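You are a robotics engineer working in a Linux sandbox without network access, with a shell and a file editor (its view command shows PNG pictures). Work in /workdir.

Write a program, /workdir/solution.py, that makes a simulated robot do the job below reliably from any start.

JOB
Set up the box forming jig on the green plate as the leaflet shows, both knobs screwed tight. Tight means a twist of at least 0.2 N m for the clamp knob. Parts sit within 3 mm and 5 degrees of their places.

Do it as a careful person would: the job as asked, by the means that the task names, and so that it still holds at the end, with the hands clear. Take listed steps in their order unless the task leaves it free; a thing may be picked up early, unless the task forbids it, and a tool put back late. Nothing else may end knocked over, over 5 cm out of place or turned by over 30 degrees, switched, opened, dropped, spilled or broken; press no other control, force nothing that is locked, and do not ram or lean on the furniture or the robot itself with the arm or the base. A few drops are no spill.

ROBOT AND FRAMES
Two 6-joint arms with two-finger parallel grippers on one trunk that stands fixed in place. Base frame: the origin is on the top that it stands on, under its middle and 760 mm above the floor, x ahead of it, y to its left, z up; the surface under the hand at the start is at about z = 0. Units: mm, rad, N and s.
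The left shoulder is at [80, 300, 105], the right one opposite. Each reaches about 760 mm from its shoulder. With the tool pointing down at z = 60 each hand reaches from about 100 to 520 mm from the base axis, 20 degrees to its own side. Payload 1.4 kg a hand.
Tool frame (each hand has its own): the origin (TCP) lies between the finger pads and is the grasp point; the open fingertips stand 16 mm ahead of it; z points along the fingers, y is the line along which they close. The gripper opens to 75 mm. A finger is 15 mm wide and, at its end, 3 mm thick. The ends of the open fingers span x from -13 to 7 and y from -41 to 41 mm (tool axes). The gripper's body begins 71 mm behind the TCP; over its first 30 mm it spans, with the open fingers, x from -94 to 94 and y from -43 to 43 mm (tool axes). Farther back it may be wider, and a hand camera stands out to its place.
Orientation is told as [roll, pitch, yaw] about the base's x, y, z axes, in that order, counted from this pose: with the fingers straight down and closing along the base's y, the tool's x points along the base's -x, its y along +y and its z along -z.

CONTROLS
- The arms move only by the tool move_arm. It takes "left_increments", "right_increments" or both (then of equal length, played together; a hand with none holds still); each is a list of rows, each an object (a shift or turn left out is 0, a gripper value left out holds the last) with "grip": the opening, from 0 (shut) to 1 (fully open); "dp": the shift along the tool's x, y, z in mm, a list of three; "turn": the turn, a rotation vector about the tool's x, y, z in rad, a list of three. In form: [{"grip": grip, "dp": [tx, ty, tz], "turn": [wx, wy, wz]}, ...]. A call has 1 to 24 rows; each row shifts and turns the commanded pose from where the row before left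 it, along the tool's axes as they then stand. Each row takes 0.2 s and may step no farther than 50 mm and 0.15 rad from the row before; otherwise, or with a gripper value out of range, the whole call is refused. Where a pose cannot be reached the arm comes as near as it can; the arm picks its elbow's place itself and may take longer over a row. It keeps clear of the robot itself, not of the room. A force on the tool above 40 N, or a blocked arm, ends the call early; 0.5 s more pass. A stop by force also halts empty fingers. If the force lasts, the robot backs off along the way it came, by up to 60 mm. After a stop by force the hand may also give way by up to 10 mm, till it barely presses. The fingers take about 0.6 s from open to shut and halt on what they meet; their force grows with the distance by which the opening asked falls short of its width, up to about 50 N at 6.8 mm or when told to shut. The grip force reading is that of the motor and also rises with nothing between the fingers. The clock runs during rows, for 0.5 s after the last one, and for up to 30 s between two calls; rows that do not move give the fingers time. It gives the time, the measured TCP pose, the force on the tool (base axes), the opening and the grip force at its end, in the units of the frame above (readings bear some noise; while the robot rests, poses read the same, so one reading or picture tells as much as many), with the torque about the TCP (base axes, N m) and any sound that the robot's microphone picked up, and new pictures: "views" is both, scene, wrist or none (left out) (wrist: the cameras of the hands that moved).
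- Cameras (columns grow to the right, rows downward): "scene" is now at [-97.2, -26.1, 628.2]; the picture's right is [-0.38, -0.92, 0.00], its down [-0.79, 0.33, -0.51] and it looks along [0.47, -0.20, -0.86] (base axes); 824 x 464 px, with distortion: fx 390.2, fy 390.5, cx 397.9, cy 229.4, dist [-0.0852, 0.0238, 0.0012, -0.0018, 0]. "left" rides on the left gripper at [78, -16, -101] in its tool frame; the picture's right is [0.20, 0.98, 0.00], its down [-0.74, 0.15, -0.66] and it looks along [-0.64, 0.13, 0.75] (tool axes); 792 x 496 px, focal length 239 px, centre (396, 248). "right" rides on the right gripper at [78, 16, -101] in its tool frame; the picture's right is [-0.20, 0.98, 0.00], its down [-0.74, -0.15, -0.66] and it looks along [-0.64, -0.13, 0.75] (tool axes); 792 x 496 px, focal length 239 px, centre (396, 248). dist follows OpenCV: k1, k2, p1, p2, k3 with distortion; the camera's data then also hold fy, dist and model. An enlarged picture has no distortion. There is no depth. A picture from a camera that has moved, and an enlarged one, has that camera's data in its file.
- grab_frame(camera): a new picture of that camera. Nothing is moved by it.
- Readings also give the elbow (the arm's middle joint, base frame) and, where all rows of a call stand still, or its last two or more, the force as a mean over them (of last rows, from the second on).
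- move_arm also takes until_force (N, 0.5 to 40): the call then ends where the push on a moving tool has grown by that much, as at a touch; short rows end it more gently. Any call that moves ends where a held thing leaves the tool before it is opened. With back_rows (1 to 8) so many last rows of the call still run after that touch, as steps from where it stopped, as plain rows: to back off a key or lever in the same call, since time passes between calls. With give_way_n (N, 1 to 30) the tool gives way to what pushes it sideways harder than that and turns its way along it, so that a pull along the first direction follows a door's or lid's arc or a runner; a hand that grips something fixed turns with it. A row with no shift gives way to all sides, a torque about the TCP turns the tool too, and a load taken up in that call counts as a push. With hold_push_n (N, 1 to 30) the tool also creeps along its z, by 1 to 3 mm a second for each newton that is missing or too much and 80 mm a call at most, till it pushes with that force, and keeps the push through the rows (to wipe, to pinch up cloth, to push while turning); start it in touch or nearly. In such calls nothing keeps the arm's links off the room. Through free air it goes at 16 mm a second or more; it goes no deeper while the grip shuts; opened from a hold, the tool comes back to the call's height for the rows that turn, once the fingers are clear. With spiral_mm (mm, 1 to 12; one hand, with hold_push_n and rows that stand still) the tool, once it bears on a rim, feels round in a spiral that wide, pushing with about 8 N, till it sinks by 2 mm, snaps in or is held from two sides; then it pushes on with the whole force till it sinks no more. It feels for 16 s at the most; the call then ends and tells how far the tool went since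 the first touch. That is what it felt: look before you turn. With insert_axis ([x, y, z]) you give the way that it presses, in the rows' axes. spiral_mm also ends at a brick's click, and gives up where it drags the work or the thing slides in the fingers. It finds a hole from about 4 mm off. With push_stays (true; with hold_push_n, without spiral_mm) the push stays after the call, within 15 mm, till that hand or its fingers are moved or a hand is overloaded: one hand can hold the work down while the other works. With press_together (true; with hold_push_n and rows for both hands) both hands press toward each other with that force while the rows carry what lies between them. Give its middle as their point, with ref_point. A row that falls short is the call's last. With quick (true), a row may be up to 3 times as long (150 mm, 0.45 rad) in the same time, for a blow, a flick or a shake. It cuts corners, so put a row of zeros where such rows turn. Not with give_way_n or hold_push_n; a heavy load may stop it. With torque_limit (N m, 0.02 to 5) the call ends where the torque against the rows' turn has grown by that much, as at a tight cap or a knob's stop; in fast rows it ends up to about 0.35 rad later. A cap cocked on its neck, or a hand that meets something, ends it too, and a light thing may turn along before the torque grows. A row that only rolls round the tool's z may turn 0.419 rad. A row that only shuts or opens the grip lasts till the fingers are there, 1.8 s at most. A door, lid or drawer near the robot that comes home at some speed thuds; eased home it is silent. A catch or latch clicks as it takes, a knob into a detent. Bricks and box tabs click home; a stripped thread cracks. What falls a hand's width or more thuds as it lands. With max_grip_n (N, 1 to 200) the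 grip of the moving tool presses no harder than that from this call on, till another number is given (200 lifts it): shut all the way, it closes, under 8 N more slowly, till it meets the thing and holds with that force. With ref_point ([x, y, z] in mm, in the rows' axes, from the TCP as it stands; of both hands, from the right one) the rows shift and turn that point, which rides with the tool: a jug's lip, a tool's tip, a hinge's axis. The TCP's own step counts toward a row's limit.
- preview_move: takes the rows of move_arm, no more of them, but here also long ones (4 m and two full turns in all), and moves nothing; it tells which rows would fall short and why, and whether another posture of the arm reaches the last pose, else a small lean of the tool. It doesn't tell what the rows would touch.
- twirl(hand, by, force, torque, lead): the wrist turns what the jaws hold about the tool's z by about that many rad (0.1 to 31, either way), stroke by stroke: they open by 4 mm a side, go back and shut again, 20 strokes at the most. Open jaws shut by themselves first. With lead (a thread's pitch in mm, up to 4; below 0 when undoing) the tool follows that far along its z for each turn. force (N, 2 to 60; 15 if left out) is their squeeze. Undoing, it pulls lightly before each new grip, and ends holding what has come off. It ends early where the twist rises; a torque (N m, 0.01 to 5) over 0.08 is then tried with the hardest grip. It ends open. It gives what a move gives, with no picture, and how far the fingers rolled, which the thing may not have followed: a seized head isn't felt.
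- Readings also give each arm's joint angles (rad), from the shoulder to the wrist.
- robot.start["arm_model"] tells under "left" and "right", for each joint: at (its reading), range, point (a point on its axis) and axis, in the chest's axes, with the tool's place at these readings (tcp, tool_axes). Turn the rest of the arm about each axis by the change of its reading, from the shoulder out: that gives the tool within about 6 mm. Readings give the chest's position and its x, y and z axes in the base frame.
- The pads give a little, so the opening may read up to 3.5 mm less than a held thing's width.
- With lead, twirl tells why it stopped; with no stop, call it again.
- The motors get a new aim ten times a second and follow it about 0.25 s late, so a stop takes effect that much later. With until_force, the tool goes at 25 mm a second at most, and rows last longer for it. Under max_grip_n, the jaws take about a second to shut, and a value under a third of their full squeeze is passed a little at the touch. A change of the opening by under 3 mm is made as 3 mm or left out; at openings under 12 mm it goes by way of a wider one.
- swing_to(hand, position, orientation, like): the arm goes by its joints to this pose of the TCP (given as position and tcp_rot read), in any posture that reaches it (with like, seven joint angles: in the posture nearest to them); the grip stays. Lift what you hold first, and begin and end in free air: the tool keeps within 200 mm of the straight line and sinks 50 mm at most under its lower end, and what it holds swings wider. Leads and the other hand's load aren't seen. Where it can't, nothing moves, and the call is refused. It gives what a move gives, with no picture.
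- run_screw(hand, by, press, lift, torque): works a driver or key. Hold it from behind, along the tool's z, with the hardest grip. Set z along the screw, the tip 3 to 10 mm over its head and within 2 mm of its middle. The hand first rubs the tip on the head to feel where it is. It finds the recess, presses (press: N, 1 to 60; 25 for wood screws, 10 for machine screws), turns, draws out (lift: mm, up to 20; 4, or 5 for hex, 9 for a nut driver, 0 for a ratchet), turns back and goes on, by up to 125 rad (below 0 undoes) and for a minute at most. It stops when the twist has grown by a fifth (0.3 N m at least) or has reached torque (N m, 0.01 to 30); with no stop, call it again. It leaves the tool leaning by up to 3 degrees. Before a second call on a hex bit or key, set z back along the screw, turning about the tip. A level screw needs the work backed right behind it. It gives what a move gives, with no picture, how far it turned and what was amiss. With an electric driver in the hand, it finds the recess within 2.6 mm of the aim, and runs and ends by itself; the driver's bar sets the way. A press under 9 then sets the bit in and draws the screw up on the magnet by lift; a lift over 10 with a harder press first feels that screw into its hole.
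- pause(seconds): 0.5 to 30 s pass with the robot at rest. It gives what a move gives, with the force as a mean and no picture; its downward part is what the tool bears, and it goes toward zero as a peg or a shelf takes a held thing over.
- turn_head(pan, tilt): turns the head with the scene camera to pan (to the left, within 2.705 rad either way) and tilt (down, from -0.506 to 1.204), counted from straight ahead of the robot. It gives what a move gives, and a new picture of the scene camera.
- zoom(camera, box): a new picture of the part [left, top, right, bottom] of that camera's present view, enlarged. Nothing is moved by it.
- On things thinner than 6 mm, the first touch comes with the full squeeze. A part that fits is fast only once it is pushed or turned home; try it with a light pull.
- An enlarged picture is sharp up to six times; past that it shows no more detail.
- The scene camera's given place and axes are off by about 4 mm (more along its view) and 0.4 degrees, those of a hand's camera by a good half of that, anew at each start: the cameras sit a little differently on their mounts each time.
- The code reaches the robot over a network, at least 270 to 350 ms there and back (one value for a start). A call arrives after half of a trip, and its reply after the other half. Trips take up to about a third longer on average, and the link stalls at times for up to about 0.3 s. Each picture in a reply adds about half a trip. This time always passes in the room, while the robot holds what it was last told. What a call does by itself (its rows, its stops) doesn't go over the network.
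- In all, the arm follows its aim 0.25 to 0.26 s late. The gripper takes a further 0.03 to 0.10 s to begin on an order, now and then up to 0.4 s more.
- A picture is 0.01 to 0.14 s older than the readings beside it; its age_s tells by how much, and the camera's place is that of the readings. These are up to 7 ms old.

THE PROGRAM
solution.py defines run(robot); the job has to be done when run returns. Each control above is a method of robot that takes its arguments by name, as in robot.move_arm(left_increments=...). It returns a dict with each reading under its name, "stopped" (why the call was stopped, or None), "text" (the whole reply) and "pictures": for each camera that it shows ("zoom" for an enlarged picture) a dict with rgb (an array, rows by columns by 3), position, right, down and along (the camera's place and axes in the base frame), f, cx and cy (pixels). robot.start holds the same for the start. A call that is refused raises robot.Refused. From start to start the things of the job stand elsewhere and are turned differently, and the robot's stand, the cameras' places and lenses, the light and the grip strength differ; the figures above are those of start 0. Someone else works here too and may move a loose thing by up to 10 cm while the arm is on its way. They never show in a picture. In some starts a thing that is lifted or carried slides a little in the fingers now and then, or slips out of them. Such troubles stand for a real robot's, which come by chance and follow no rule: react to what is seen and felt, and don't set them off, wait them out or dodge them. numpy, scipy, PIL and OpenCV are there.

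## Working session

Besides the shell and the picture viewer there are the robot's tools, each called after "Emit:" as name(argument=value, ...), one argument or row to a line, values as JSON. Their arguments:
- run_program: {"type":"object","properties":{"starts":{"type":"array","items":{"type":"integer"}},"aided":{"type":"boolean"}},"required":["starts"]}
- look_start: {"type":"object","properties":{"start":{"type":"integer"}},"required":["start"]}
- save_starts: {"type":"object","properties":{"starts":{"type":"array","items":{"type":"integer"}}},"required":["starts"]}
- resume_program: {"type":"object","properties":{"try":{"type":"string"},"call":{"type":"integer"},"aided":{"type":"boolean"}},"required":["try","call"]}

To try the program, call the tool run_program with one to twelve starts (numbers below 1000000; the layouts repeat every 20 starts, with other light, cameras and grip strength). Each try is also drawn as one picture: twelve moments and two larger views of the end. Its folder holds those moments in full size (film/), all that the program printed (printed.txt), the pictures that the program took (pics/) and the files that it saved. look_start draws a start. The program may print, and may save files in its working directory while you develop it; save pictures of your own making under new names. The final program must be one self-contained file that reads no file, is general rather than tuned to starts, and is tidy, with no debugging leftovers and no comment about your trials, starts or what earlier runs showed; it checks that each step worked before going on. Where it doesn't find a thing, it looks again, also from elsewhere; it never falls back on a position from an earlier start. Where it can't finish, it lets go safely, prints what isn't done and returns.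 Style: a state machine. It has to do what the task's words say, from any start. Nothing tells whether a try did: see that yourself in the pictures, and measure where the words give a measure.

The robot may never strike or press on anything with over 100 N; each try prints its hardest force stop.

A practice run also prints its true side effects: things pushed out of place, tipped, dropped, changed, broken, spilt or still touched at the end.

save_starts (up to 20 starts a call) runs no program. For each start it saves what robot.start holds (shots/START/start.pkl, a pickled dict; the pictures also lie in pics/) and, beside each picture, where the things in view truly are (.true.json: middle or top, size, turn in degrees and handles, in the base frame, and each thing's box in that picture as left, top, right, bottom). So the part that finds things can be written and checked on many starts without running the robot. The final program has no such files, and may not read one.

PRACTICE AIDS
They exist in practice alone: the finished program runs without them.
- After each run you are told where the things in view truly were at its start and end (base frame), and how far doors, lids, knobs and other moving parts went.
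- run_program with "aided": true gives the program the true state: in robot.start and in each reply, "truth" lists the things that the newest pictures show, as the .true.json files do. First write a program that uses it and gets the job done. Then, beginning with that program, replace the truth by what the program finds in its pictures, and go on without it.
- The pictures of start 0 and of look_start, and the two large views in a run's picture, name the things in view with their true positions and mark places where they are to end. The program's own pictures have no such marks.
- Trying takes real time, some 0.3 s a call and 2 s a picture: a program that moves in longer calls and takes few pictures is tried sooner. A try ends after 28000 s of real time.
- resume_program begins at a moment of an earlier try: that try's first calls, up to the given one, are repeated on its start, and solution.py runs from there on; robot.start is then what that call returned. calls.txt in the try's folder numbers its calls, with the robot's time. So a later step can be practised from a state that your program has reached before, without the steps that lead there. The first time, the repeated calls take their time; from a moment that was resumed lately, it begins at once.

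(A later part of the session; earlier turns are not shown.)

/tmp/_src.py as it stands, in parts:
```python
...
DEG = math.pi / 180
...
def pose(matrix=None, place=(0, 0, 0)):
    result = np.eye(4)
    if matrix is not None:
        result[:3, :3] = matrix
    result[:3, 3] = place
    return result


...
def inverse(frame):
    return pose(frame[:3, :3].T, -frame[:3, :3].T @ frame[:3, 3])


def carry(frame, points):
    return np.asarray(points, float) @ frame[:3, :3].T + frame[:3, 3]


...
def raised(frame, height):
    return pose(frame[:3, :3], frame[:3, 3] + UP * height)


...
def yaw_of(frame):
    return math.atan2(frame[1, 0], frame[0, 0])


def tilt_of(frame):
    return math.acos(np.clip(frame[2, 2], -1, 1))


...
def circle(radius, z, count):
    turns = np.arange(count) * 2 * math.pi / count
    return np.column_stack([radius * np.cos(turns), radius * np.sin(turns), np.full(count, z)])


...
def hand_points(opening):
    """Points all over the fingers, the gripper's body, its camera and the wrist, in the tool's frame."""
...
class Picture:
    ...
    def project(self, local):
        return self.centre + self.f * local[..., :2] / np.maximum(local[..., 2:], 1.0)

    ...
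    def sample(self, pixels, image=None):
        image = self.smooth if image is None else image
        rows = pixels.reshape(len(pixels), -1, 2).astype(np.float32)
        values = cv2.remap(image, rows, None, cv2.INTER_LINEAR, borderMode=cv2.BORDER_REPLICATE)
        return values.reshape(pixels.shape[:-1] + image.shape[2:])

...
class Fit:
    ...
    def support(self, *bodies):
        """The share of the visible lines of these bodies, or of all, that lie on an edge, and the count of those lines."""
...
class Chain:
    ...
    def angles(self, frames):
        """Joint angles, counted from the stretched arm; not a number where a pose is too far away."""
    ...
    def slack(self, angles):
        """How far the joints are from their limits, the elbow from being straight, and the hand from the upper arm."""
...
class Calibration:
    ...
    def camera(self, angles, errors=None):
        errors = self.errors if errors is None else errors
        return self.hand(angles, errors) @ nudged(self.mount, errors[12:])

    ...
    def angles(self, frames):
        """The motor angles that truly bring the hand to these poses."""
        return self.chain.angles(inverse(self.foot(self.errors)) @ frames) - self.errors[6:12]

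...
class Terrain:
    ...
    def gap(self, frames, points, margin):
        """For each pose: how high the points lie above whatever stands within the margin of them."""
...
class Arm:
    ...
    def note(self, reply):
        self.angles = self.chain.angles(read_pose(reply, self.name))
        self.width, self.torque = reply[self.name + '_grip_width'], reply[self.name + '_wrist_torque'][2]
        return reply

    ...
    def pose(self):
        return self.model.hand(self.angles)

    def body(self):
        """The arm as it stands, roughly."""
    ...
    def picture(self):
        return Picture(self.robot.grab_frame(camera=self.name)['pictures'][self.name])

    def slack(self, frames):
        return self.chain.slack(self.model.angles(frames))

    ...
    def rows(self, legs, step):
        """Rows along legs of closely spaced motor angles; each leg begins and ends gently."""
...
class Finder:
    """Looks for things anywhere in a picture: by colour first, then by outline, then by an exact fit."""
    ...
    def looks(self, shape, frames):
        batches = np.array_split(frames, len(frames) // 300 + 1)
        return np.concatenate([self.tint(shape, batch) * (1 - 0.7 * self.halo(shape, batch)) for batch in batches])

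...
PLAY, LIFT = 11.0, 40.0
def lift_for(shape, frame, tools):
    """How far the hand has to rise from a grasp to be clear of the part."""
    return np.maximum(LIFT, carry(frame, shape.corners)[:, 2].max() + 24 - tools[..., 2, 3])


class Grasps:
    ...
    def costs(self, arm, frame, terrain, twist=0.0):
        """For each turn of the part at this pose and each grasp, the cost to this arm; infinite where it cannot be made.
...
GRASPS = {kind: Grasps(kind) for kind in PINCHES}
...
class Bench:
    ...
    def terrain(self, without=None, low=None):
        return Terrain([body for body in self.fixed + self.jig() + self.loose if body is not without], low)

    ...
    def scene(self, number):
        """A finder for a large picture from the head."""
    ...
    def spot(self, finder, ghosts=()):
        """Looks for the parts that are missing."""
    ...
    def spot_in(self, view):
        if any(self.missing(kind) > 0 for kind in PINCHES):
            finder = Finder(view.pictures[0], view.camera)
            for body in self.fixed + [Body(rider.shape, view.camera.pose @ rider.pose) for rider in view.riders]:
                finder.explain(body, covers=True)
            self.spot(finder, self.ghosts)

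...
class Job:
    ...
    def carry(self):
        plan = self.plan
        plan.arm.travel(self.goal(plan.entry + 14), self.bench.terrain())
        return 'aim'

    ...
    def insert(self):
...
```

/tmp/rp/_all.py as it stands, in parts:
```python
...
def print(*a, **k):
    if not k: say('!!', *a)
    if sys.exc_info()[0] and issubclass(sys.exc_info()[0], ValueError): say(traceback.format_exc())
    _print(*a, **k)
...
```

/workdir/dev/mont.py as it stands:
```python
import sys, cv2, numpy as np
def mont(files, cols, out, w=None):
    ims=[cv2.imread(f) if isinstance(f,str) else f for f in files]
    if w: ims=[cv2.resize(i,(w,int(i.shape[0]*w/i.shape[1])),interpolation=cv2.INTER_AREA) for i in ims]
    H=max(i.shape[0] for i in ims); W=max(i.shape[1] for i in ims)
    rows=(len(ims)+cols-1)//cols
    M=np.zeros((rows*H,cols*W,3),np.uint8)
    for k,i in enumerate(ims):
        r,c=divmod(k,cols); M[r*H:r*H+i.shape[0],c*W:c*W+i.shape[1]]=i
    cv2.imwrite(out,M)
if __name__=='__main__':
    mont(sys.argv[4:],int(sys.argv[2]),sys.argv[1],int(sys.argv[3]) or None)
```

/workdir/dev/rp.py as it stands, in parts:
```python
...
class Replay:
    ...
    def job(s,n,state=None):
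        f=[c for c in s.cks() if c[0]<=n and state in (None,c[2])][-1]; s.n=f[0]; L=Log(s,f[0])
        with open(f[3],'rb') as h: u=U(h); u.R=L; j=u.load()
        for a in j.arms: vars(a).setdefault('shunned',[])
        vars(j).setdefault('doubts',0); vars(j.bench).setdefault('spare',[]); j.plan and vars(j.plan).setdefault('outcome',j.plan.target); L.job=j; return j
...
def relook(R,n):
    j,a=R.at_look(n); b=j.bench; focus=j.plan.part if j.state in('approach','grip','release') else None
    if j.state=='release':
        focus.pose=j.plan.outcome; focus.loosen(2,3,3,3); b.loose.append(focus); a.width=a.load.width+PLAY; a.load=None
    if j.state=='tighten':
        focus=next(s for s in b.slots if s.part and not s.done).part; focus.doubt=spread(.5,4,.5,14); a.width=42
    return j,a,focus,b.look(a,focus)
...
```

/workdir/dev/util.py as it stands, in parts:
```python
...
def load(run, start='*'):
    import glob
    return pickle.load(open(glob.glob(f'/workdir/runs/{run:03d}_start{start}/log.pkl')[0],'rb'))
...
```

```bash
cd /workdir && grep -m1 '  s[0-9]' runs/020_start75/log.txt | cut -c1-500; awk '/^== knob/{f=1} /^== former/{exit} f' runs/020_start75/log.txt | grep -v '^#\|seated' | sed 's/ C \[[^]]*\]//; s/plate \[[^]]*\] [-0-9.]* | former[^|]*| stick[^|]*//' | cut -c1-170 | head -100
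```

```text
  s6 12.0s plate [ 293.2 -158.4   -0. ] -89.8 | former [ 310. -401.    6.] t0 q0.67 | stick [ 219. -454.    5.] t0 q0.62 | block [206. 126.   6.] t2 q0.74 | block [291.  46.   4.] t0 q0.73 | block [282. 104.   9.] t3 q0.70 | block [223.  46.   6.] t1 q0.69 | fence [348.  83.   6.] t5 q0.78 | fence [401.  82.   7.] t2 q0.76 | knob [ 218. -398.    6.] t0 q0.65 | knob [ 188. -347.   20.] t90 q0.51 
== knob right cost 1.2 w 26 steep 1 from [ 217.3 -397.9    7.2] to [ 222.2 -158.5   32. ] slot 6.4s
  v183 0.7s plate 0.75/59 focus 0.74/134 at [ 216.5 -397.8   10.1] tilt 0.0 
  = knob right cost 1.1 w 26 steep 0 from [ 216.5 -397.8   10.1] to [ 222.2 -158.5   32. ] slot 1.2s
  v186 0.7s plate 0.71/47 focus 0.70/145 at [ 216.5 -397.8   10.5] tilt 0.0 
  v194 0.6s plate 0.82/197 held 0.71/64 slip [-0.7  0.2  1.7  0.1 -0.1  0.1] off [-1.5 -1.1 18.5 -0.3 -0.1 -0.2] 
  v201 0.5s plate 0.84/188 held 0.70/64 slip [-0.6  0.2  1.8  0.1  0.1  0. ] off [-0.5  0.1  9.9 -0.3  0.   0.2] 
  height 7.1 [-4.3, -1.8, -3.7]
  v209 0.6s plate 0.83/257 focus 0.76/139 at [ 222.  -158.7   39. ] tilt 0.0 seat [-0.1 -0.2  1.5  0.  -0.  -5.8] 
  v213 0.6s plate 0.81/274 focus 0.64/141 at [ 222.  -158.8   39. ] tilt 0.0 
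  v235 0.5s plate 0.83/221 focus 0.64/149 at [ 222.1 -158.7   36.9] tilt 0.0 
  v255 0.5s plate 0.84/221 focus 0.66/150 at [ 222.  -158.7   35. ] tilt 0.0 
  v273 0.5s plate 0.82/219 focus 0.66/148 at [ 221.9 -158.5   33.1] tilt 0.0 
   #280 move_arm stopped in row 4 (right hand): the torque grew by the amount asked; the commanded pose is now the measured one
  v284 0.5s plate 0.82/220 focus 0.65/150 at [ 221.9 -158.6   32.8] tilt 0.0 
  twists [11. 29. 25. 28. 30. 35. 44. 52.]
  s304 7.8s plate [ 293.2 -158.4   -0. ] -89.8 | knob [330. 154.  23.] t81 q0.44 
== knob left cost 13.6 w 26 steep 36 from [330.5 153.6  22.6] to [ 293.2 -158.4    8. ] STAGE 5.8s
  v308 0.4s plate 0.83/6 focus 0.45/126 at [330.5 153.6  22.6] tilt 81.1 
  s308 7.4s plate [ 293.2 -158.4   -0. ] -89.8 | knob [386. 173.  22.] t90 q0.45 
== knob left cost 20.5 w 26 steep 32 from [385.6 173.5  22.4] to [ 289.5 -114.3   10. ] STAGE 5.6s
  v313 0.5s plate 0.83/8 focus 0.45/135 at [385.6 173.5  22.4] tilt 90.0 
  s313 7.0s plate [ 293.2 -158.4   -0. ] -89.8 | knob [387. 177.  21.] t90 q0.45 
== knob left cost 20.6 w 26 steep 31 from [387.5 177.4  20.6] to [ 289.5 -114.3   10.1] STAGE 5.5s
  v317 0.5s plate 0.84/9 focus 0.50/117 at [387.5 179.2  25.1] tilt 90.0 
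  s317 6.9s plate [ 293.2 -158.4   -0. ] -89.8 | knob [351. 160.  34.] t90 q0.46 
!! Setback in state approach: the knob is not where it was
  s325 8.2s | knob [ 187. -347.   20.] t90 q0.50 
== knob right cost 32.2 w 26 steep 18 from [ 187.4 -347.1   19.9] to [ 291.8 -149.6   21.7] STAGE 5.5s
  v329 0.8s plate 0.79/156 focus 0.63/179 at [ 190.  -351.3   13.9] tilt 90.0 
!! Setback in state approach: the knob cannot be gripped
  s336 8.9s | knob [321. 172.  28.] t106 q0.42 
== knob left cost 28.7 w 26 steep 6 from [321.4 171.6  28.3] to [ 291.  -104.    21.7] STAGE 5.8s
  v341 0.4s plate 0.81/10 focus 0.25/180 at [321.4 171.6  28.3] tilt 106.3 LOW knob:0.25/180
  s341 7.5s plate [ 291.2 -158.    -0. ] -89.8 MISSING knob
!! Setback in state approach: the knob is not where it was
  s349 9.2s | knob [ 187. -346.   20.] t90 q0.46 
== knob right cost 32.2 w 26 steep 18 from [ 186.7 -346.4   19.9] to [ 291.  -149.    21.7] STAGE 6.2s
  v353 0.7s plate 0.78/156 focus 0.63/183 at [ 189.5 -350.9   13.3] tilt 90.0 
!! Setback in state approach: the knob cannot be gripped
  s360 8.3s | knob [ 186. -347.   20.] t90 q0.48 
== knob right cost 32.3 w 26 steep 18 from [ 186.2 -346.6   19.8] to [ 290.3 -149.    21.7] STAGE 5.8s
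  v364 0.8s plate 0.77/161 focus 0.60/184 at [ 189.  -350.8   13.2] tilt 90.0 
!! Setback in state approach: the knob cannot be gripped
  s371 11.9s | knob [ 186. -347.   20.] t90 q0.47 
== knob right cost 32.4 w 26 steep 16 from [ 186.1 -346.5   19.6] to [ 290.2 -148.9   21.7] STAGE 5.7s
  v375 0.7s plate 0.79/157 focus 0.62/183 at [ 188.5 -350.8   14.7] tilt 90.0 
!! Setback in state approach: the knob cannot be gripped
  s382 9.8s 
  s387 7.8s plate [ 290.  -158.2   -0. ] -89.8 | knob [333. 154.  20.] t82 q0.44 
== knob left cost 15.8 w 26 steep 37 from [332.7 154.   19.8] to [ 290.1 -203.2    8. ] STAGE 6.1s
  v391 0.4s plate 0.79/3 focus 0.45/130 at [332.7 154.   19.8] tilt 81.5 
  s391 7.0s plate [ 290.  -158.2   -0. ] -89.8 MISSING knob
!! Setback in state approach: the knob is not where it was
  s398 8.7s | knob [ 186. -347.   20.] t90 q0.50 
  s403 8.2s plate [ 290.  -158.4   -0. ] -89.8 MISSING knob
  s408 7.8s plate [ 290.  -158.4   -0. ] -89.8 | knob [ 183. -349.   20.] t90 q0.50 
== knob right cost 36.8 w 26 steep 30 from [ 182.9 -348.8   20.2] to [ 294.4 -121.2   21.7] STAGE 6.0s
!! Setback in state approach: the way is out of reach
  s416 8.7s | knob [ 186. -347.   20.] t90 q0.52 
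== knob right cost 32.0 w 26 steep 17 from [ 186.2 -347.4   19.7] to [ 290.  -149.4   21.7] STAGE 5.9s
  v420 0.7s plate 0.78/160 focus 0.62/183 at [ 188.5 -351.2   13.9] tilt 90.0 
!! Setback in state approach: the knob cannot be gripped
  s427 9.1s | knob [ 186. -347.   20.] t90 q0.50 
== knob right cost 32.0 w 26 steep 17 from [ 186.1 -346.9   19.7] to [ 290.  -149.1   21.7] STAGE 5.9s
  v431 0.8s plate 0.79/155 focus 0.62/180 at [ 188.6 -351.1   13.1] tilt 90.0 
  = knob right cost 31.4 w 26 steep 18 from [ 188.6 -351.1   13.1] to [ 290.  -149.1   21.7] STAGE 7.3s
  v434 0.8s plate 0.79/144 focus 0.62/180 at [ 188.8 -351.    12.3] tilt 90.0 
   #436 move_arm {'right hand out of reach, approached as far as the arm can': "row 3 (row 3: the arm would meet the robot's bo
   #437 move_arm {'right hand out of reach, approached as far as the arm can': "row 1 (row 1: the arm would meet the robot's bo
   #438 move_arm {'right hand out of reach, approached as far as the arm can': "row 1 (row 1: the arm would meet the robot's bo
   #439 move_arm {'right hand out of reach, approached as far as the arm can': "row 1 (row 1: the arm would meet the robot's bo
   #440 move_arm {'right hand out of reach, approached as far as the arm can': "row 1 (row 1: the arm would meet the robot's bo
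   #441 move_arm {'right hand out of reach, approached as far as the arm can': "row 1 (row 1: the arm would meet the robot's bo
!! Setback in state grip: the right hand does not reach its aim
  s448 10.3s | knob [ 186. -348.   20.] t90 q0.44 
== knob right cost 39.7 w 26 steep 30 from [ 186.  -347.9   19.6] to [ 289.8 -150.2   26.5] STAGE 6.5s
  v452 0.7s plate 0.77/87 focus 0.60/124 at [ 188.  -350.    19.8] tilt 90.0 
!! Setback in state approach: the knob cannot be gripped
  s459 9.5s 
  s464 8.1s plate [ 289.9 -159.3   -0. ] -89.7 MISSING knob
  s469 7.9s plate [ 289.9 -159.3   -0. ] -89.7 | knob [ 183. -349.   20.] t90 q0.50 
== knob right cost 35.1 w 26 steep 17 from [ 183.1 -349.2   19.8] to [ 289.8 -150.3   21.7] STAGE 6.3s
  v473 0.8s plate 0.79/152 focus 0.63/180 at [ 189.1 -352.2   11.2] tilt 90.0 
!! Setback in state approach: the knob cannot be gripped
  s480 9.1s | knob [ 186. -348.   20.] t90 q0.48 
== knob right cost 35.3 w 26 steep 17 from [ 186.4 -347.9   19.7] to [ 290.  -150.1   21.7] STAGE 6.1s
  v484 0.8s plate 0.80/155 focus 0.63/180 at [ 188.8 -351.9   13.2] tilt 90.0 
!! Setback in state approach: the knob cannot be gripped
  s491 12.2s | knob [ 186. -347.   20.] t90 q0.48 
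== knob right cost 35.2 w 26 steep 17 from [ 186.4 -347.5   19.8] to [ 290.2 -150.    21.7] STAGE 6.3s
  v495 0.8s plate 0.79/157 focus 0.63/180 at [ 189.4 -351.9   11. ] tilt 90.0 
!! Setback in state approach: the knob cannot be gripped
  s502 13.0s 
  s507 7.9s plate [ 290.2 -158.8   -0. ] -89.7 MISSING knob
  s512 7.7s plate [ 290.2 -158.8   -0. ] -89.7 MISSING knob
  v515 0.4s plate 0.73/212 
  s515 7.6s plate [ 290.2 -158.8   -0. ] -89.7 | knob [ 190. -339.   20.] t90 q0.54 
  v517 0.1s plate 0.00/0 
  v519 0.1s plate 0.00/0 
  v521 0.4s plate 0.65/42 
```

```bash
cd /workdir && awk '/^  v521/{f=1} /^== former/{exit} f' runs/020_start75/log.txt | grep -v '^#\|seated' | sed 's/ C \[[^]]*\]//; s/plate \[[^]]*\] [-0-9.]* | former[^|]*| stick[^|]*//' | cut -c1-170 | grep -v "plate 0.[0-9/]* $" | head -50; python3 - <<'E'
import cv2,sys
sys.path.insert(0,'/workdir/dev')
from mont import mont
d='/workdir/runs/020_start75/'
a=cv2.imread(d+'s325.jpg'); print(a.shape)
ims=[cv2.resize(a[300:900,500:1500],(760,456),interpolation=cv2.INTER_AREA)]+[cv2.resize(cv2.imread(d+f),(760,456),interpolation=cv2.INTER_AREA) for f in ('v329.jpg','v308.jpg','v313.jpg')]
mont(ims,2,'/workdir/out/a.png')
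E
```

```text
== knob right cost 34.7 w 26 steep 16 from [ 188.8 -352.9   18. ] to [ 290.2 -149.8   21.7] STAGE 6.5s
  v543 0.7s plate 0.80/176 focus 0.62/183 at [ 188.4 -351.7   15.4] tilt 90.0 
  = knob right cost 35.4 w 26 steep 18 from [ 188.4 -351.7   15.4] to [ 290.2 -149.8   21.7] STAGE 7.3s
  v546 0.8s plate 0.78/158 focus 0.60/178 at [ 188.7 -351.5   15. ] tilt 90.0 
   #548 move_arm {'right hand out of reach, approached as far as the arm can': "row 3 (row 3: the arm would meet the robot's bo
   #549 move_arm {'right hand out of reach, approached as far as the arm can': "row 1 (row 1: the arm would meet the robot's bo
   #550 move_arm {'right hand out of reach, approached as far as the arm can': "row 1 (row 1: the arm would meet the robot's bo
   #551 move_arm {'right hand out of reach, approached as far as the arm can': "row 1 (row 1: the arm would meet the robot's bo
   #552 move_arm {'right hand out of reach, approached as far as the arm can': "row 1 (row 1: the arm would meet the robot's bo
   #553 move_arm {'right hand out of reach, approached as far as the arm can': "row 1 (row 1: the arm would meet the robot's bo
  v558 0.7s plate 0.84/289 held 0.61/66 slip [-0.5 -0.   0.7 -0.1  0.   2. ] off [-0.2  0.3 26.2  0.6 -0.4 -2.1] 
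  v561 0.6s plate 0.84/275 held 0.62/67 slip [-0.7  0.2  0.5 -0.   0.3 -0.3] off [-1.2 -0.2 13.9 -0.2  0.5  2.1] 
  v565 0.7s plate 0.84/277 held 0.61/67 slip [-0.9  0.2  0.6 -0.   0.6  2.3] off [ 0.1  1.  12.6 -0.5 -0.6 -2.3] 
  v569 0.6s plate 0.84/275 held 0.63/69 slip [-0.7  0.3  0.6 -0.  -0.   0.8] off [ 0.  -0.5 14.2  0.9  0.2  1.3] 
  v574 0.6s plate 0.83/278 held 0.64/68 slip [-1.4  0.2  0.8 -0.   0.7  2.9] off [ 0.6 -0.6 13.1 -0.9 -0.5 -2.3] 
  height -0.3 [1.3, 1.7, 3.0]
  v582 0.6s plate 0.84/282 focus 0.59/179 at [ 292.6 -149.7   21.9] tilt 90.0 seat [ 2.4  0.2  0.2  0.1 10.1 -1.4] LOW knob:0.38/90
== knob right cost 20.1 w 26 steep 30 from [ 292.6 -149.7   21.9] to [ 287.9 -206.4   10. ] STAGE 6.1s
  v587 0.6s plate 0.83/291 focus 0.67/132 at [ 292.2 -149.3   23.1] tilt 90.0 
  = knob right cost 19.6 w 26 steep 31 from [ 292.2 -149.3   23.1] to [ 287.9 -206.4   10. ] STAGE 6.8s
  v591 0.6s plate 0.84/286 focus 0.65/139 at [ 293.7 -149.4   24.8] tilt 90.0 
  v603 0.8s plate 0.78/333 held 0.68/55 slip [ 0.8  0.6  0.7 -0.   0.1 -2.7] off [-0.4 -1.  24.4 -1.7 -1.1  1.2] 
  v608 0.8s plate 0.75/262 held 0.64/52 slip [ 0.8 -0.8  0.6  0.1 -0.  -2.1] off [ 1.4 -0.7 14.   0.5 -0.  -0.5] 
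  v616 0.7s plate 0.71/262 held 0.64/52 slip [ 0.8 -0.7  0.5  0.1  0.  -2.4] off [ 1.  -0.2 14.9 -0.1 -0.5  0.1] 
  height 0.2 [-2.6, -0.8, 3.0]
  v622 0.6s plate 0.76/340 focus 0.64/173 at [ 292.2 -202.7    7.6] tilt 0.0 seat [ 1.7  1.1 -0.4  0.   0.  -6.9] 
== knob right cost 0.1 w 26 steep 0 from [ 292.2 -202.7    7.6] to [ 361.2 -158.5   32. ] slot 0.3s
  v626 0.6s plate 0.83/334 focus 0.77/140 at [ 290.8 -203.8    9. ] tilt 0.0 
  = knob right cost 0.0 w 26 steep 0 from [ 290.8 -203.8    9. ] to [ 361.2 -158.5   32. ] slot 1.1s
  v629 0.6s plate 0.83/316 focus 0.78/139 at [ 290.8 -203.9    9.1] tilt 0.0 
  v637 0.6s plate 0.84/220 held 0.66/60 slip [-0.4 -0.3  0.9  0.1 -0.1 -0.6] off [ 1.1 -2.1 22.5  0.5 -0.5  0.1] 
  v645 0.6s plate 0.84/196 held 0.65/63 slip [-0.5 -0.2  1.   0.1 -0.2  0. ] off [-0.   0.5 12.3  0.1 -0.  -0.5] 
  height 6.0 [0.1, 0.9, -0.2]
  v653 0.6s plate 0.85/285 focus 0.76/138 at [ 360.7 -159.    39.1] tilt 0.0 seat [-0.5 -0.5  1.6  0.  -0.   0. ] 
  v657 0.6s plate 0.84/276 focus 0.68/138 at [ 361.1 -158.7   39. ] tilt 0.0 
  v680 0.6s plate 0.85/189 focus 0.66/150 at [ 361.2 -158.6   36.7] tilt 0.0 
  v702 0.6s plate 0.85/206 focus 0.64/148 at [ 361.2 -158.5   34.9] tilt 0.0 
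  v721 0.6s plate 0.85/214 focus 0.64/149 at [ 361.2 -158.4   33. ] tilt 0.0 
   #727 move_arm stopped in row 5 (right hand): the torque grew by the amount asked; the commanded pose is now the measured one
  v731 0.6s plate 0.85/208 focus 0.61/149 at [ 361.3 -158.3   32.3] tilt 0.0 
  twists [15. 22. 24. 28. 30. 33. 42. 52.]
(1062, 1886, 3)
```

View /workdir/out/a.png

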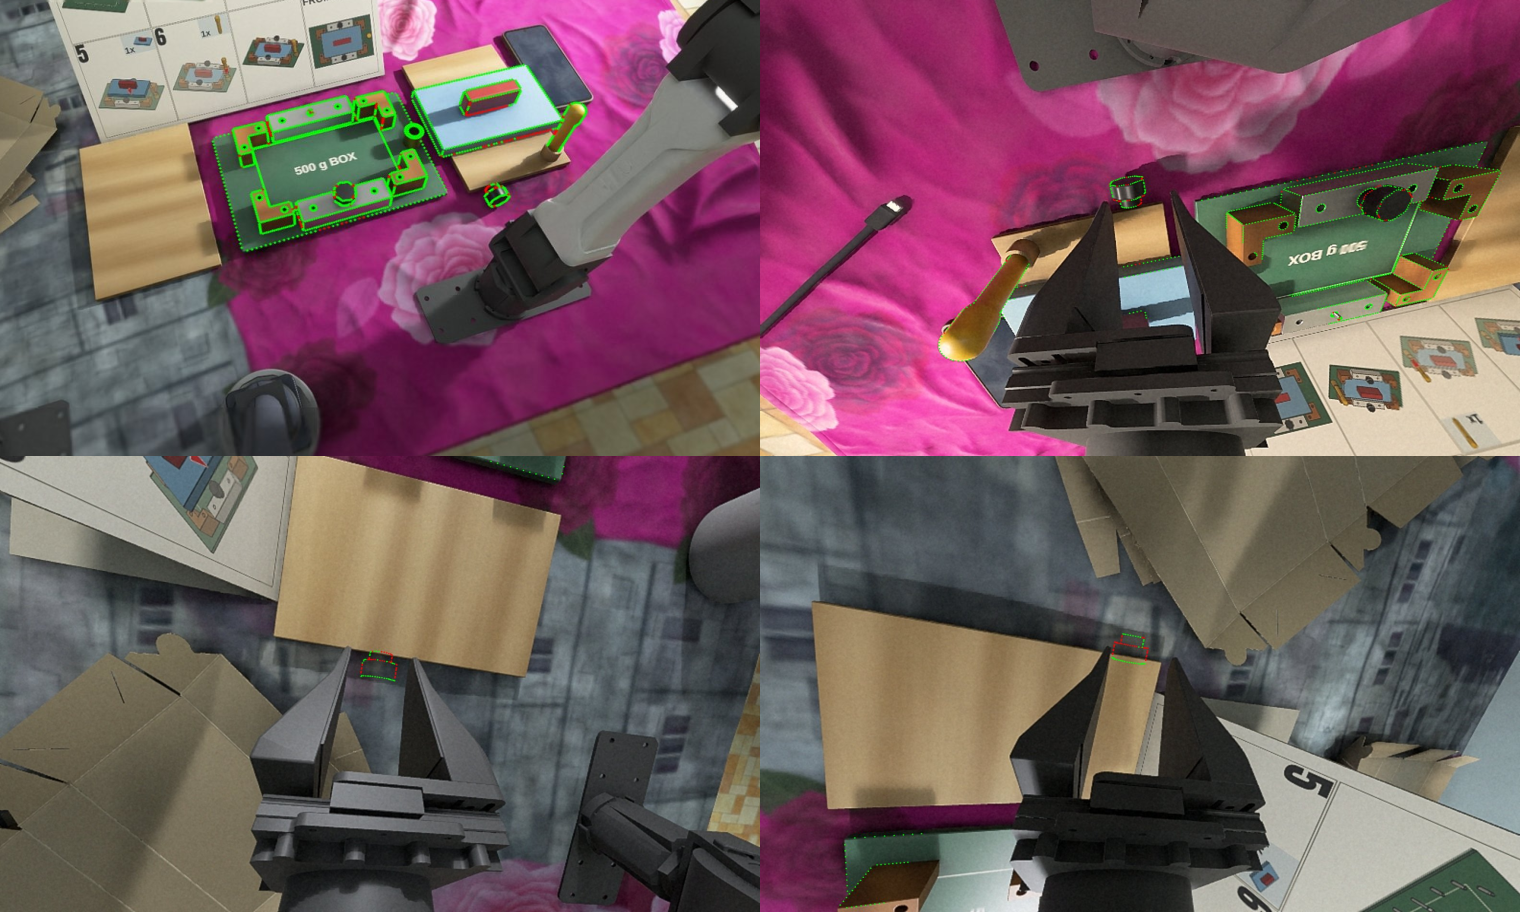

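```bash
cd /workdir && cat > /tmp/g1.py <<'E'
exec(open('/workdir/dev/rp.py').read())
np.set_printoptions(precision=2)
def table(j,part,arm,top=12,key=lambda r:-min(r[0]/0.06,r[1])):
    g=GRASPS[part.kind]; T=j.bench.terrain(part,part); tools=(part.pose@g.turns)[:,None]@g.frames; rows=[]
    for t in range(tools.shape[0]):
        for i in range(tools.shape[1]):
            tool=tools[t,i]; steep=math.acos(np.clip(-tool[2,2],-1,1))
            if steep>65*DEG: continue
            s=float(arm.slack(tool)); s2=float(arm.slack(raised(tool,lift_for(part.shape,part.pose,tool))))
            P=hand_points(g.widths[i]+PLAY); f,b=P[P[:,2]>-40],P[P[:,2]<=-40]
            gf,gb=T.gap(tool,f,2),T.gap(tool,b,6)-4
            a=arm.model.angles(tool); room=np.minimum(a-arm.chain.low,arm.chain.high-a)
            rows.append((min(s,s2),min(gf,gb),'w%d steep %.0f z %s y %s at %s slack %.2f/%.2f room %.2f j%d fing %.1f body %.1f'%(g.widths[i],steep/DEG,tool[:3,2],tool[:3,1],(tool[:3,3]-part.pose[:3,3]).round(),s,s2,np.nanmin(room) if not np.isnan(a).all() else -1,np.argmin(room),gf,gb)))
    for r in sorted(rows,key=key)[:top]: print('  ',arm.name,r[2])
if __name__=='__main__':
    R=Replay('020_start75'); j=R.job(329,'recover'); part=[p for p in j.bench.loose if p.kind=='knob'][0]
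    print(part.pose, j.arms[1].chain.low, j.arms[1].chain.high, j.arms[1].model.errors[:3], j.arms[1].model.errors[3:12]/DEG)
    table(j,part,j.arms[1]); table(j,part,j.arms[0],3)
    R=Replay('020_start72'); j=R.job(154,'choose'); part=[p for p in j.bench.loose if p.kind=='fence'][0]
    print(part.pose[:3,3], j.bench.fixed[1].pose[:3,3], yaw_of(j.bench.fixed[1].pose)/DEG)
    table(j,part,j.arms[0],6); table(j,part,j.arms[1],4)
    for a in j.arms: print(a.name,[GRASPS['fence'].costs(a,j.bench.plate.pose@s.frame,j.bench.terrain(part)).min() for s in j.bench.slots if s.kind=='fence' and not s.part], GRASPS['fence'].costs(a,part.pose,j.bench.terrain(part,part)).min())
E
python3 /tmp/g1.py; grep -m2 "out of reach" runs/020_start75/calls.txt | cut -c1-300; python3 - <<'E'
import pickle
f=open('/workdir/runs/020_start75/replies.pkl','rb')
while True:
    n,name,k,r=pickle.load(f)
    if n in (436,437): print(n,r['text'][:900])
    if n>437: break
E
```

```text
[[   0.     -0.     -1.    190.  ]
 [   0.21   -0.98    0.   -351.3 ]
 [  -0.98   -0.21    0.     13.85]
 [   0.      0.      0.      1.  ]] [-3.02 -3.11 -0.21 -2.87 -1.54 -2.05] [2.58 0.49 2.81 0.21 1.54 2.07] [12.11 -6.41 -2.85] [-0.12 -1.16 -0.13  0.13  0.93  0.52  1.01  2.15  2.09]
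   right w26 steep 15 z [-0.26 -0.05 -0.96] y [ 0.    1.   -0.05] at [-7.  1. 10.] slack 0.02/0.09 room 0.47 j3 fing 3.5 body 1.5
   right w26 steep 15 z [-0.26 -0.05 -0.96] y [ 0.    1.   -0.05] at [-7.  1. 10.] slack 0.02/0.09 room 0.47 j3 fing 3.5 body 1.5
   right w26 steep 19 z [-0.26  0.2  -0.94] y [0.   0.98 0.21] at [-11.  -2.  10.] slack 0.18/0.23 room 0.43 j3 fing 0.3 body 21.7
   right w26 steep 19 z [-0.26  0.2  -0.94] y [0.   0.98 0.21] at [-11.  -2.  10.] slack 0.18/0.23 room 0.43 j3 fing 0.3 body 21.7
   right w26 steep 19 z [-0.26  0.2  -0.94] y [0.   0.98 0.21] at [-7. -2. 10.] slack 0.20/0.24 room 0.43 j3 fing 0.3 body 21.6
   right w26 steep 19 z [-0.26  0.2  -0.94] y [0.   0.98 0.21] at [-7. -2. 10.] slack 0.20/0.24 room 0.43 j3 fing 0.3 body 21.6
   right w26 steep 15 z [-0.26 -0.05 -0.96] y [ 0.    1.   -0.05] at [-11.   1.  10.] slack -0.00/0.07 room 0.47 j3 fing 3.5 body 1.5
   right w26 steep 15 z [-0.26 -0.05 -0.96] y [ 0.    1.   -0.05] at [-11.   1.  10.] slack -0.00/0.07 room 0.47 j3 fing 3.5 body 1.5
   right w26 steep 15 z [-0.26 -0.05 -0.96] y [ 0.    1.   -0.05] at [-12.   0.   6.] slack -0.01/0.06 room 0.49 j3 fing -0.3 body -2.3
   right w26 steep 15 z [-0.26 -0.05 -0.96] y [ 0.    1.   -0.05] at [-8.  0.  6.] slack 0.01/0.08 room 0.49 j3 fing -0.3 body -2.3
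   right w26 steep 15 z [-0.26 -0.05 -0.96] y [ 0.    1.   -0.05] at [-12.   0.   6.] slack -0.01/0.06 room 0.49 j3 fing -0.3 body -2.3
   right w26 steep 15 z [-0.26 -0.05 -0.96] y [ 0.    1.   -0.05] at [-8.  0.  6.] slack 0.01/0.08 room 0.49 j3 fing -0.3 body -2.3
   left w26 steep 19 z [-0.26  0.2  -0.94] y [0.   0.98 0.21] at [-12.  -1.   6.] slack -1.00/-1.00 room -1.00 j0 fing -3.5 body 18.0
   left w26 steep 19 z [-0.26  0.2  -0.94] y [0.   0.98 0.21] at [-11.  -2.  10.] slack -1.00/-1.00 room -1.00 j0 fing 0.3 body 21.7
   left w26 steep 19 z [-0.26  0.2  -0.94] y [-0.   -0.98 -0.21] at [-11.  -2.  10.] slack -1.00/-1.00 room -1.00 j0 fing 0.3 body 13.6
[388.89  88.26   7.57] [410.04 -78.15   3.82] 1.4288004836245973
   left w30 steep 1 z [ 0.02  0.   -1.  ] y [-1.   -0.   -0.02] at [ -0. -25.  25.] slack -0.02/-0.02 room -0.02 j5 fing -1.3 body 12.5
   left w30 steep 1 z [ 0.02  0.   -1.  ] y [1.   0.   0.02] at [ -0. -25.  25.] slack 0.40/0.25 room 0.40 j3 fing -1.3 body 15.0
   left w30 steep 15 z [ 0.02  0.26 -0.97] y [-1.   -0.   -0.02] at [ -0. -28.  25.] slack -0.13/-0.13 room -0.13 j5 fing -2.3 body 12.8
   left w30 steep 15 z [ 0.02  0.26 -0.97] y [1.   0.   0.02] at [ -0. -28.  25.] slack 0.12/-0.04 room 0.12 j3 fing -2.3 body 3.8
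   left w30 steep 1 z [ 0.02  0.   -1.  ] y [1.   0.   0.02] at [-0. -0. 25.] slack 0.45/0.30 room 0.45 j3 fing -2.7 body 13.6
   left w30 steep 1 z [ 0.02  0.   -1.  ] y [-1.   -0.   -0.02] at [-0. -0. 25.] slack 0.04/0.04 room 0.04 j5 fing -2.7 body 11.9
   right w30 steep 15 z [ 0.02  0.26 -0.97] y [-1.   -0.   -0.02] at [ -0. -28.  25.] slack 0.46/0.27 room 0.47 j3 fing -2.3 body 12.8
   right w30 steep 15 z [ 0.02  0.26 -0.97] y [1.   0.   0.02] at [ -0. -28.  25.] slack -0.21/-0.21 room -0.21 j5 fing -2.3 body 3.8
   right w30 steep 15 z [ 0.02  0.26 -0.97] y [-1.   -0.   -0.02] at [-0. -3. 25.] slack 0.25/-0.05 room 0.39 j3 fing -3.7 body 11.4
   right w30 steep 15 z [ 0.02  0.26 -0.97] y [-1.   -0.   -0.02] at [-0. -3. 25.] slack 0.25/-0.05 room 0.39 j3 fing -3.7 body 11.4
left [1.7435345686043706] inf
right [2.735186231735987e-11] inf
436 t: 1103.2
left_position: [74.6, 697.6, 192.2]
left_tcp_rot: [-0.024, -0.443, 1.576]
left_ft_force: [-0.1, 0.1, -0.1]
left_wrist_torque: [-0.03, 0.0, -0.01]
left_grip_width: 48.1
left_grasp_force: 0.0
left_joint angles: [-1.543, 0.274, 0.0, 1.26, 1.162, 1.56, 0.031]
left_elbow: [63.0, 392.1, 359.1]
right_position: [172.6, -354.6, 30.3]
right_tcp_rot: [0.14, 0.26, -0.009]
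right_ft_force: [0.2, -0.1, 1.5]
right_wrist_torque: [-0.03, 0.04, 0.0]
right_grip_width: 36.6
right_grasp_force: 0.1
right_joint angles: [-0.379, -0.03, 0.0, 2.337, 1.127, 1.534, -0.356]
right_elbow: [71.0, -303.9, 369.2]
right hand out of reach, approached as far as the arm can: row 3 (row 3: the arm would meet the robot's body; short by 5.0 mm and 0.0 rad)
right joints allow a turn about the tool's z of: [0.0, -1.745]
chest position: [-0.0, -0.2, 104.9]
chest axes: [[1.0, 0.0, 0.0], [0.0, 1.0, 0.0], [0.0, 0.0, 1.0]]
he
437 t: 1104.3
left_position: [74.6, 697.6, 192.2]
left_tcp_rot: [-0.024, -0.443, 1.576]
left_ft_force: [-0.1, -0.2, 0.6]
left_wrist_torque: [-0.01, 0.0, -0.02]
left_grip_width: 48.1
left_grasp_force: 0.1
left_joint angles: [-1.543, 0.274, 0.0, 1.26, 1.162, 1.56, 0.031]
left_elbow: [63.0, 392.1, 359.1]
right_position: [172.6, -354.6, 30.3]
right_tcp_rot: [0.14, 0.26, -0.009]
right_ft_force: [-0.4, -0.4, 0.0]
right_wrist_torque: [0.0, -0.03, 0.02]
right_grip_width: 36.6
right_grasp_force: 0.1
right_joint angles: [-0.379, -0.03, 0.0, 2.337, 1.127, 1.534, -0.356]
right_elbow: [71.0, -303.9, 369.2]
right hand out of reach, approached as far as the arm can: row 1 (row 1: the arm would meet the robot's body; short by 8.0 mm and 0.0 rad)
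right joints allow a turn about the tool's z of: [0.0, -1.745]
chest position: [-0.0, -0.2, 104.9]
chest axes: [[1.0, 0.0, 0.0], [0.0, 1.0, 0.0], [0.0, 0.0, 1.0]]
h
```

```bash
cd /workdir && cat > /tmp/k3.py <<'E'
exec(open('/workdir/dev/rp.py').read())
np.set_printoptions(precision=2)
def feats(F,body,fit):
    local=inverse(F.camera.pose)@body.pose; sh=body.shape
    pts=carry(local,sh.outermost); ways=circle(1,0,14)
    out=pts[(F.picture.project(pts)@ways[:,:2].T).argmax(0)]; mid=pts.mean(0)
    o=F.picture.sample(F.picture.project(out+4*ways)[None])[0]; i=F.picture.sample(F.picture.project(out+(mid-out)*0.3)[None])[0]
    ov,iv=o.max(1)+10,i.max(1)+10
    r=np.log(ov/np.median(iv))
    return 'in %3.0f ratio p10 %.2f p25 %.2f med %.2f share %.2f'%(np.median(iv),np.percentile(r,10),np.percentile(r,25),np.median(r),np.clip(r/0.3,0,1).mean())
_q=Finder.quality; seen={}
def q(self,kind,body,fit):
    v=_q(self,kind,body,fit)
    if kind=='knob' and v>0.36 and id(body) not in seen:
        seen[id(body)]=body; print('   ',body.pose[:3,3].round(),'t%3.0f q %.2f sup %.2f looks %.2f'%(tilt_of(body.pose)/DEG,v,fit.support()[0],self.looks(body.shape,body.pose[None])[0]),feats(self,body,fit))
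    return v
Finder.quality=q
R=Replay('020_start75')
for n in (331,382):
    j=R.job(n); print(j.state,n); b=j.bench
    while R.R[R.n+1][0]!='turn_head':
        R.n+=1
        if R.R[R.n][0]=='move_arm':
            for a in j.arms: a.note(R.R[R.n][2])
    b.loose=[p for p in b.loose if p.kind!='knob']; F=b.scene(0 if n==331 else 1); b.spot(F)
for n in (308,313,317,329,391,183,626):
    j,a,f,v=relook(R,n); print('hand',n); j.bench.loose=[p for p in j.bench.loose if p.kind!='knob' or (n==183 and p is not f)]; j.bench.spot_in(v)
E
python3 /tmp/k3.py 2>&1 | awk '{k=$1 $2 $3; if(!(k in s) || $1=="hand"){print}; s[k]=1}' | head -90
```

```text
survey 331
    [ 188. -350.   20.] t 90 q 0.48 sup 0.60 looks 0.73 in  48 ratio p10 0.12 p25 0.33 med 0.77 share 0.86
    [326. 149.  21.] t 75 q 0.44 sup 0.61 looks 0.84 in  76 ratio p10 0.25 p25 0.43 med 0.64 share 0.92
    [329. 151.  17.] t 76 q 0.44 sup 0.61 looks 0.83 in  76 ratio p10 0.22 p25 0.39 med 0.63 share 0.92
    [322. 169.  25.] t106 q 0.42 sup 0.58 looks 0.90 in  81 ratio p10 0.19 p25 0.36 med 0.47 share 0.89
    [324. 170.  23.] t106 q 0.42 sup 0.58 looks 0.90 in  81 ratio p10 0.22 p25 0.36 med 0.47 share 0.90
    [325. 149.  21.] t 76 q 0.45 sup 0.62 looks 0.85 in  76 ratio p10 0.24 p25 0.40 med 0.64 share 0.92
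    [336. 151.  15.] t 75 q 0.41 sup 0.62 looks 0.71 in  82 ratio p10 0.18 p25 0.28 med 0.52 share 0.90
search 382
    [334. 154.  20.] t 90 q 0.36 sup 0.45 looks 0.75 in  78 ratio p10 0.13 p25 0.25 med 0.53 share 0.84
    [176. 123.  20.] t 89 q 0.38 sup 0.48 looks 0.75 in  81 ratio p10 -0.61 p25 -0.06 med 0.08 share 0.47
    [332. 155.  20.] t 75 q 0.37 sup 0.51 looks 0.87 in  77 ratio p10 0.25 p25 0.44 med 0.56 share 0.92
    [328. 174.  25.] t104 q 0.39 sup 0.52 looks 0.89 in  81 ratio p10 0.22 p25 0.32 med 0.44 share 0.90
    [333. 154.  20.] t 82 q 0.44 sup 0.58 looks 0.81 in  77 ratio p10 0.21 p25 0.36 med 0.58 share 0.90
    [334. 174.  23.] t105 q 0.37 sup 0.51 looks 0.86 in  75 ratio p10 0.33 p25 0.39 med 0.49 share 0.96
    [324. 153.  24.] t 78 q 0.38 sup 0.51 looks 0.83 in  82 ratio p10 0.00 p25 0.27 med 0.36 share 0.83
hand 308
    [337. 156.  19.] t 90 q 0.37 sup 0.45 looks 0.79 in  62 ratio p10 0.05 p25 0.23 med 0.49 share 0.79
    [238. 174.  19.] t 90 q 0.36 sup 0.46 looks 0.73 in  67 ratio p10 0.24 p25 0.41 med 0.55 share 0.90
    [343. 175.  20.] t 90 q 0.38 sup 0.49 looks 0.75 in  60 ratio p10 -0.21 p25 0.17 med 0.46 share 0.76
    [382. 154.  20.] t 90 q 0.38 sup 0.50 looks 0.75 in  75 ratio p10 0.25 p25 0.40 med 0.47 share 0.95
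    [395. 154.  21.] t 90 q 0.39 sup 0.46 looks 0.85 in  64 ratio p10 0.49 p25 0.62 med 0.66 share 0.98
    [343. 154.  31.] t 91 q 0.41 sup 0.57 looks 0.68 in  65 ratio p10 0.40 p25 0.52 med 0.59 share 0.93
    [391. 154.  25.] t 89 q 0.41 sup 0.49 looks 0.86 in  70 ratio p10 0.18 p25 0.37 med 0.55 share 0.90
    [386. 173.  22.] t 87 q 0.45 sup 0.56 looks 0.85 in  78 ratio p10 0.00 p25 0.31 med 0.52 share 0.84
    [343. 175.  24.] t 90 q 0.37 sup 0.49 looks 0.71 in  61 ratio p10 0.02 p25 0.33 med 0.59 share 0.81
    [251. 155.  28.] t 83 q 0.38 sup 0.53 looks 0.71 in  67 ratio p10 0.05 p25 0.24 med 0.37 share 0.79
    [336. 157.  16.] t 86 q 0.36 sup 0.47 looks 0.78 in  62 ratio p10 -0.16 p25 0.12 med 0.50 share 0.72
    [343. 176.  29.] t 94 q 0.44 sup 0.57 looks 0.77 in  61 ratio p10 0.10 p25 0.27 med 0.59 share 0.81
    [264. 173.  14.] t 86 q 0.37 sup 0.49 looks 0.75 in  53 ratio p10 0.19 p25 0.29 med 0.66 share 0.92
    [381. 154.  22.] t 90 q 0.39 sup 0.51 looks 0.75 in  75 ratio p10 0.26 p25 0.44 med 0.48 share 0.95
    [390. 154.  28.] t 89 q 0.44 sup 0.52 looks 0.86 in  72 ratio p10 0.14 p25 0.34 med 0.51 share 0.87
hand 313
    [189. 130.  20.] t 90 q 0.39 sup 0.54 looks 0.72 in  86 ratio p10 0.09 p25 0.35 med 0.45 share 0.86
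    [379. 158.  20.] t 90 q 0.36 sup 0.46 looks 0.77 in  75 ratio p10 -0.44 p25 0.12 med 0.49 share 0.73
    [349. 160.  19.] t 90 q 0.38 sup 0.48 looks 0.76 in  63 ratio p10 -0.13 p25 0.15 med 0.47 share 0.72
    [394. 157.  20.] t 90 q 0.37 sup 0.44 looks 0.85 in  68 ratio p10 0.31 p25 0.53 med 0.63 share 0.91
    [387. 177.  21.] t 90 q 0.45 sup 0.56 looks 0.80 in  74 ratio p10 -0.07 p25 0.22 med 0.49 share 0.78
    [348. 160.  14.] t 89 q 0.39 sup 0.51 looks 0.69 in  64 ratio p10 -0.16 p25 0.13 med 0.45 share 0.71
    [392. 157.  27.] t 89 q 0.42 sup 0.51 looks 0.82 in  68 ratio p10 0.29 p25 0.54 med 0.62 share 0.92
    [190. 131.  22.] t 89 q 0.38 sup 0.53 looks 0.71 in  87 ratio p10 0.08 p25 0.35 med 0.44 share 0.86
    [381. 159.   9.] t 84 q 0.39 sup 0.54 looks 0.73 in  73 ratio p10 -0.46 p25 0.03 med 0.51 share 0.66
    [348. 159.  12.] t 92 q 0.44 sup 0.56 looks 0.75 in  65 ratio p10 -0.12 p25 0.15 med 0.40 share 0.73
hand 317
    [191. 130.  20.] t 90 q 0.41 sup 0.55 looks 0.77 in  86 ratio p10 0.06 p25 0.24 med 0.47 share 0.81
    [190. 130.  20.] t 90 q 0.42 sup 0.56 looks 0.79 in  86 ratio p10 0.08 p25 0.29 med 0.47 share 0.84
    [352. 160.  20.] t 90 q 0.38 sup 0.46 looks 0.80 in  64 ratio p10 0.10 p25 0.30 med 0.54 share 0.85
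    [390. 159.  20.] t 90 q 0.38 sup 0.46 looks 0.80 in  88 ratio p10 -0.17 p25 -0.08 med 0.27 share 0.57
    [339. 161.  20.] t 90 q 0.40 sup 0.50 looks 0.75 in  68 ratio p10 -0.27 p25 0.24 med 0.48 share 0.77
    [351. 160.  34.] t 89 q 0.46 sup 0.56 looks 0.81 in  63 ratio p10 0.34 p25 0.46 med 0.77 share 0.94
    [339. 161.  19.] t 86 q 0.44 sup 0.57 looks 0.77 in  67 ratio p10 -0.24 p25 0.02 med 0.49 share 0.69
    [188. 130.  17.] t 90 q 0.42 sup 0.56 looks 0.78 in  87 ratio p10 0.05 p25 0.27 med 0.46 share 0.82
    [193. 131.  24.] t 90 q 0.45 sup 0.60 looks 0.78 in  86 ratio p10 0.09 p25 0.28 med 0.49 share 0.84
    [356. 161.  11.] t 87 q 0.36 sup 0.45 looks 0.83 in  67 ratio p10 -0.11 p25 0.06 med 0.39 share 0.68
hand 329
    [ 176. -352.    6.] t  0 q 0.38 sup 0.50 looks 0.69 in  67 ratio p10 -0.13 p25 0.13 med 0.46 share 0.70
    [ 176. -348.    5.] t 15 q 0.36 sup 0.56 looks 0.70 in  71 ratio p10 -0.15 p25 0.13 med 0.22 share 0.65
    [ 169. -356.   20.] t 90 q 0.37 sup 0.48 looks 0.70 in  60 ratio p10 -0.11 p25 0.08 med 0.30 share 0.62
    [ 174. -340.   20.] t 90 q 0.43 sup 0.52 looks 0.78 in  56 ratio p10 0.23 p25 0.36 med 0.41 share 0.93
    [ 191. -352.   25.] t108 q 0.40 sup 0.57 looks 0.89 in  64 ratio p10 0.11 p25 0.17 med 0.37 share 0.77
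    [ 179. -351.   29.] t173 q 0.36 sup 0.47 looks 0.79 in  55 ratio p10 -0.01 p25 0.17 med 0.50 share 0.75
    [ 175. -350.   24.] t173 q 0.36 sup 0.53 looks 0.63 in  65 ratio p10 -0.47 p25 0.07 med 0.40 share 0.68
    [ 192. -352.   14.] t101 q 0.41 sup 0.57 looks 0.80 in  62 ratio p10 0.03 p25 0.20 med 0.36 share 0.76
hand 391
    [335. 156.  20.] t 90 q 0.39 sup 0.52 looks 0.68 in  65 ratio p10 -0.07 p25 0.37 med 0.45 share 0.79
    [390. 154.  20.] t 90 q 0.41 sup 0.50 looks 0.82 in  68 ratio p10 0.17 p25 0.39 med 0.56 share 0.89
    [223. 173.  20.] t 90 q 0.40 sup 0.53 looks 0.68 in  66 ratio p10 0.22 p25 0.36 med 0.58 share 0.93
    [335. 156.  21.] t 89 q 0.38 sup 0.50 looks 0.70 in  65 ratio p10 -0.08 p25 0.31 med 0.47 share 0.78
    [341. 174.  30.] t 86 q 0.42 sup 0.52 looks 0.83 in  57 ratio p10 0.53 p25 0.64 med 0.73 share 0.97
    [342. 174.  29.] t 87 q 0.40 sup 0.52 looks 0.78 in  55 ratio p10 0.52 p25 0.64 med 0.74 share 0.99
    [268. 174.  30.] t 86 q 0.37 sup 0.47 looks 0.81 in  55 ratio p10 0.34 p25 0.42 med 0.60 share 0.96
hand 183
    [ 217. -396.    7.] t  0 q 0.63 sup 0.69 looks 0.99 in  56 ratio p10 0.28 p25 0.45 med 0.91 share 0.96
hand 626
    [ 292. -203.    7.] t  0 q 0.60 sup 0.77 looks 0.73 in  60 ratio p10 -0.08 p25 0.42 med 0.52 share 0.79
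```

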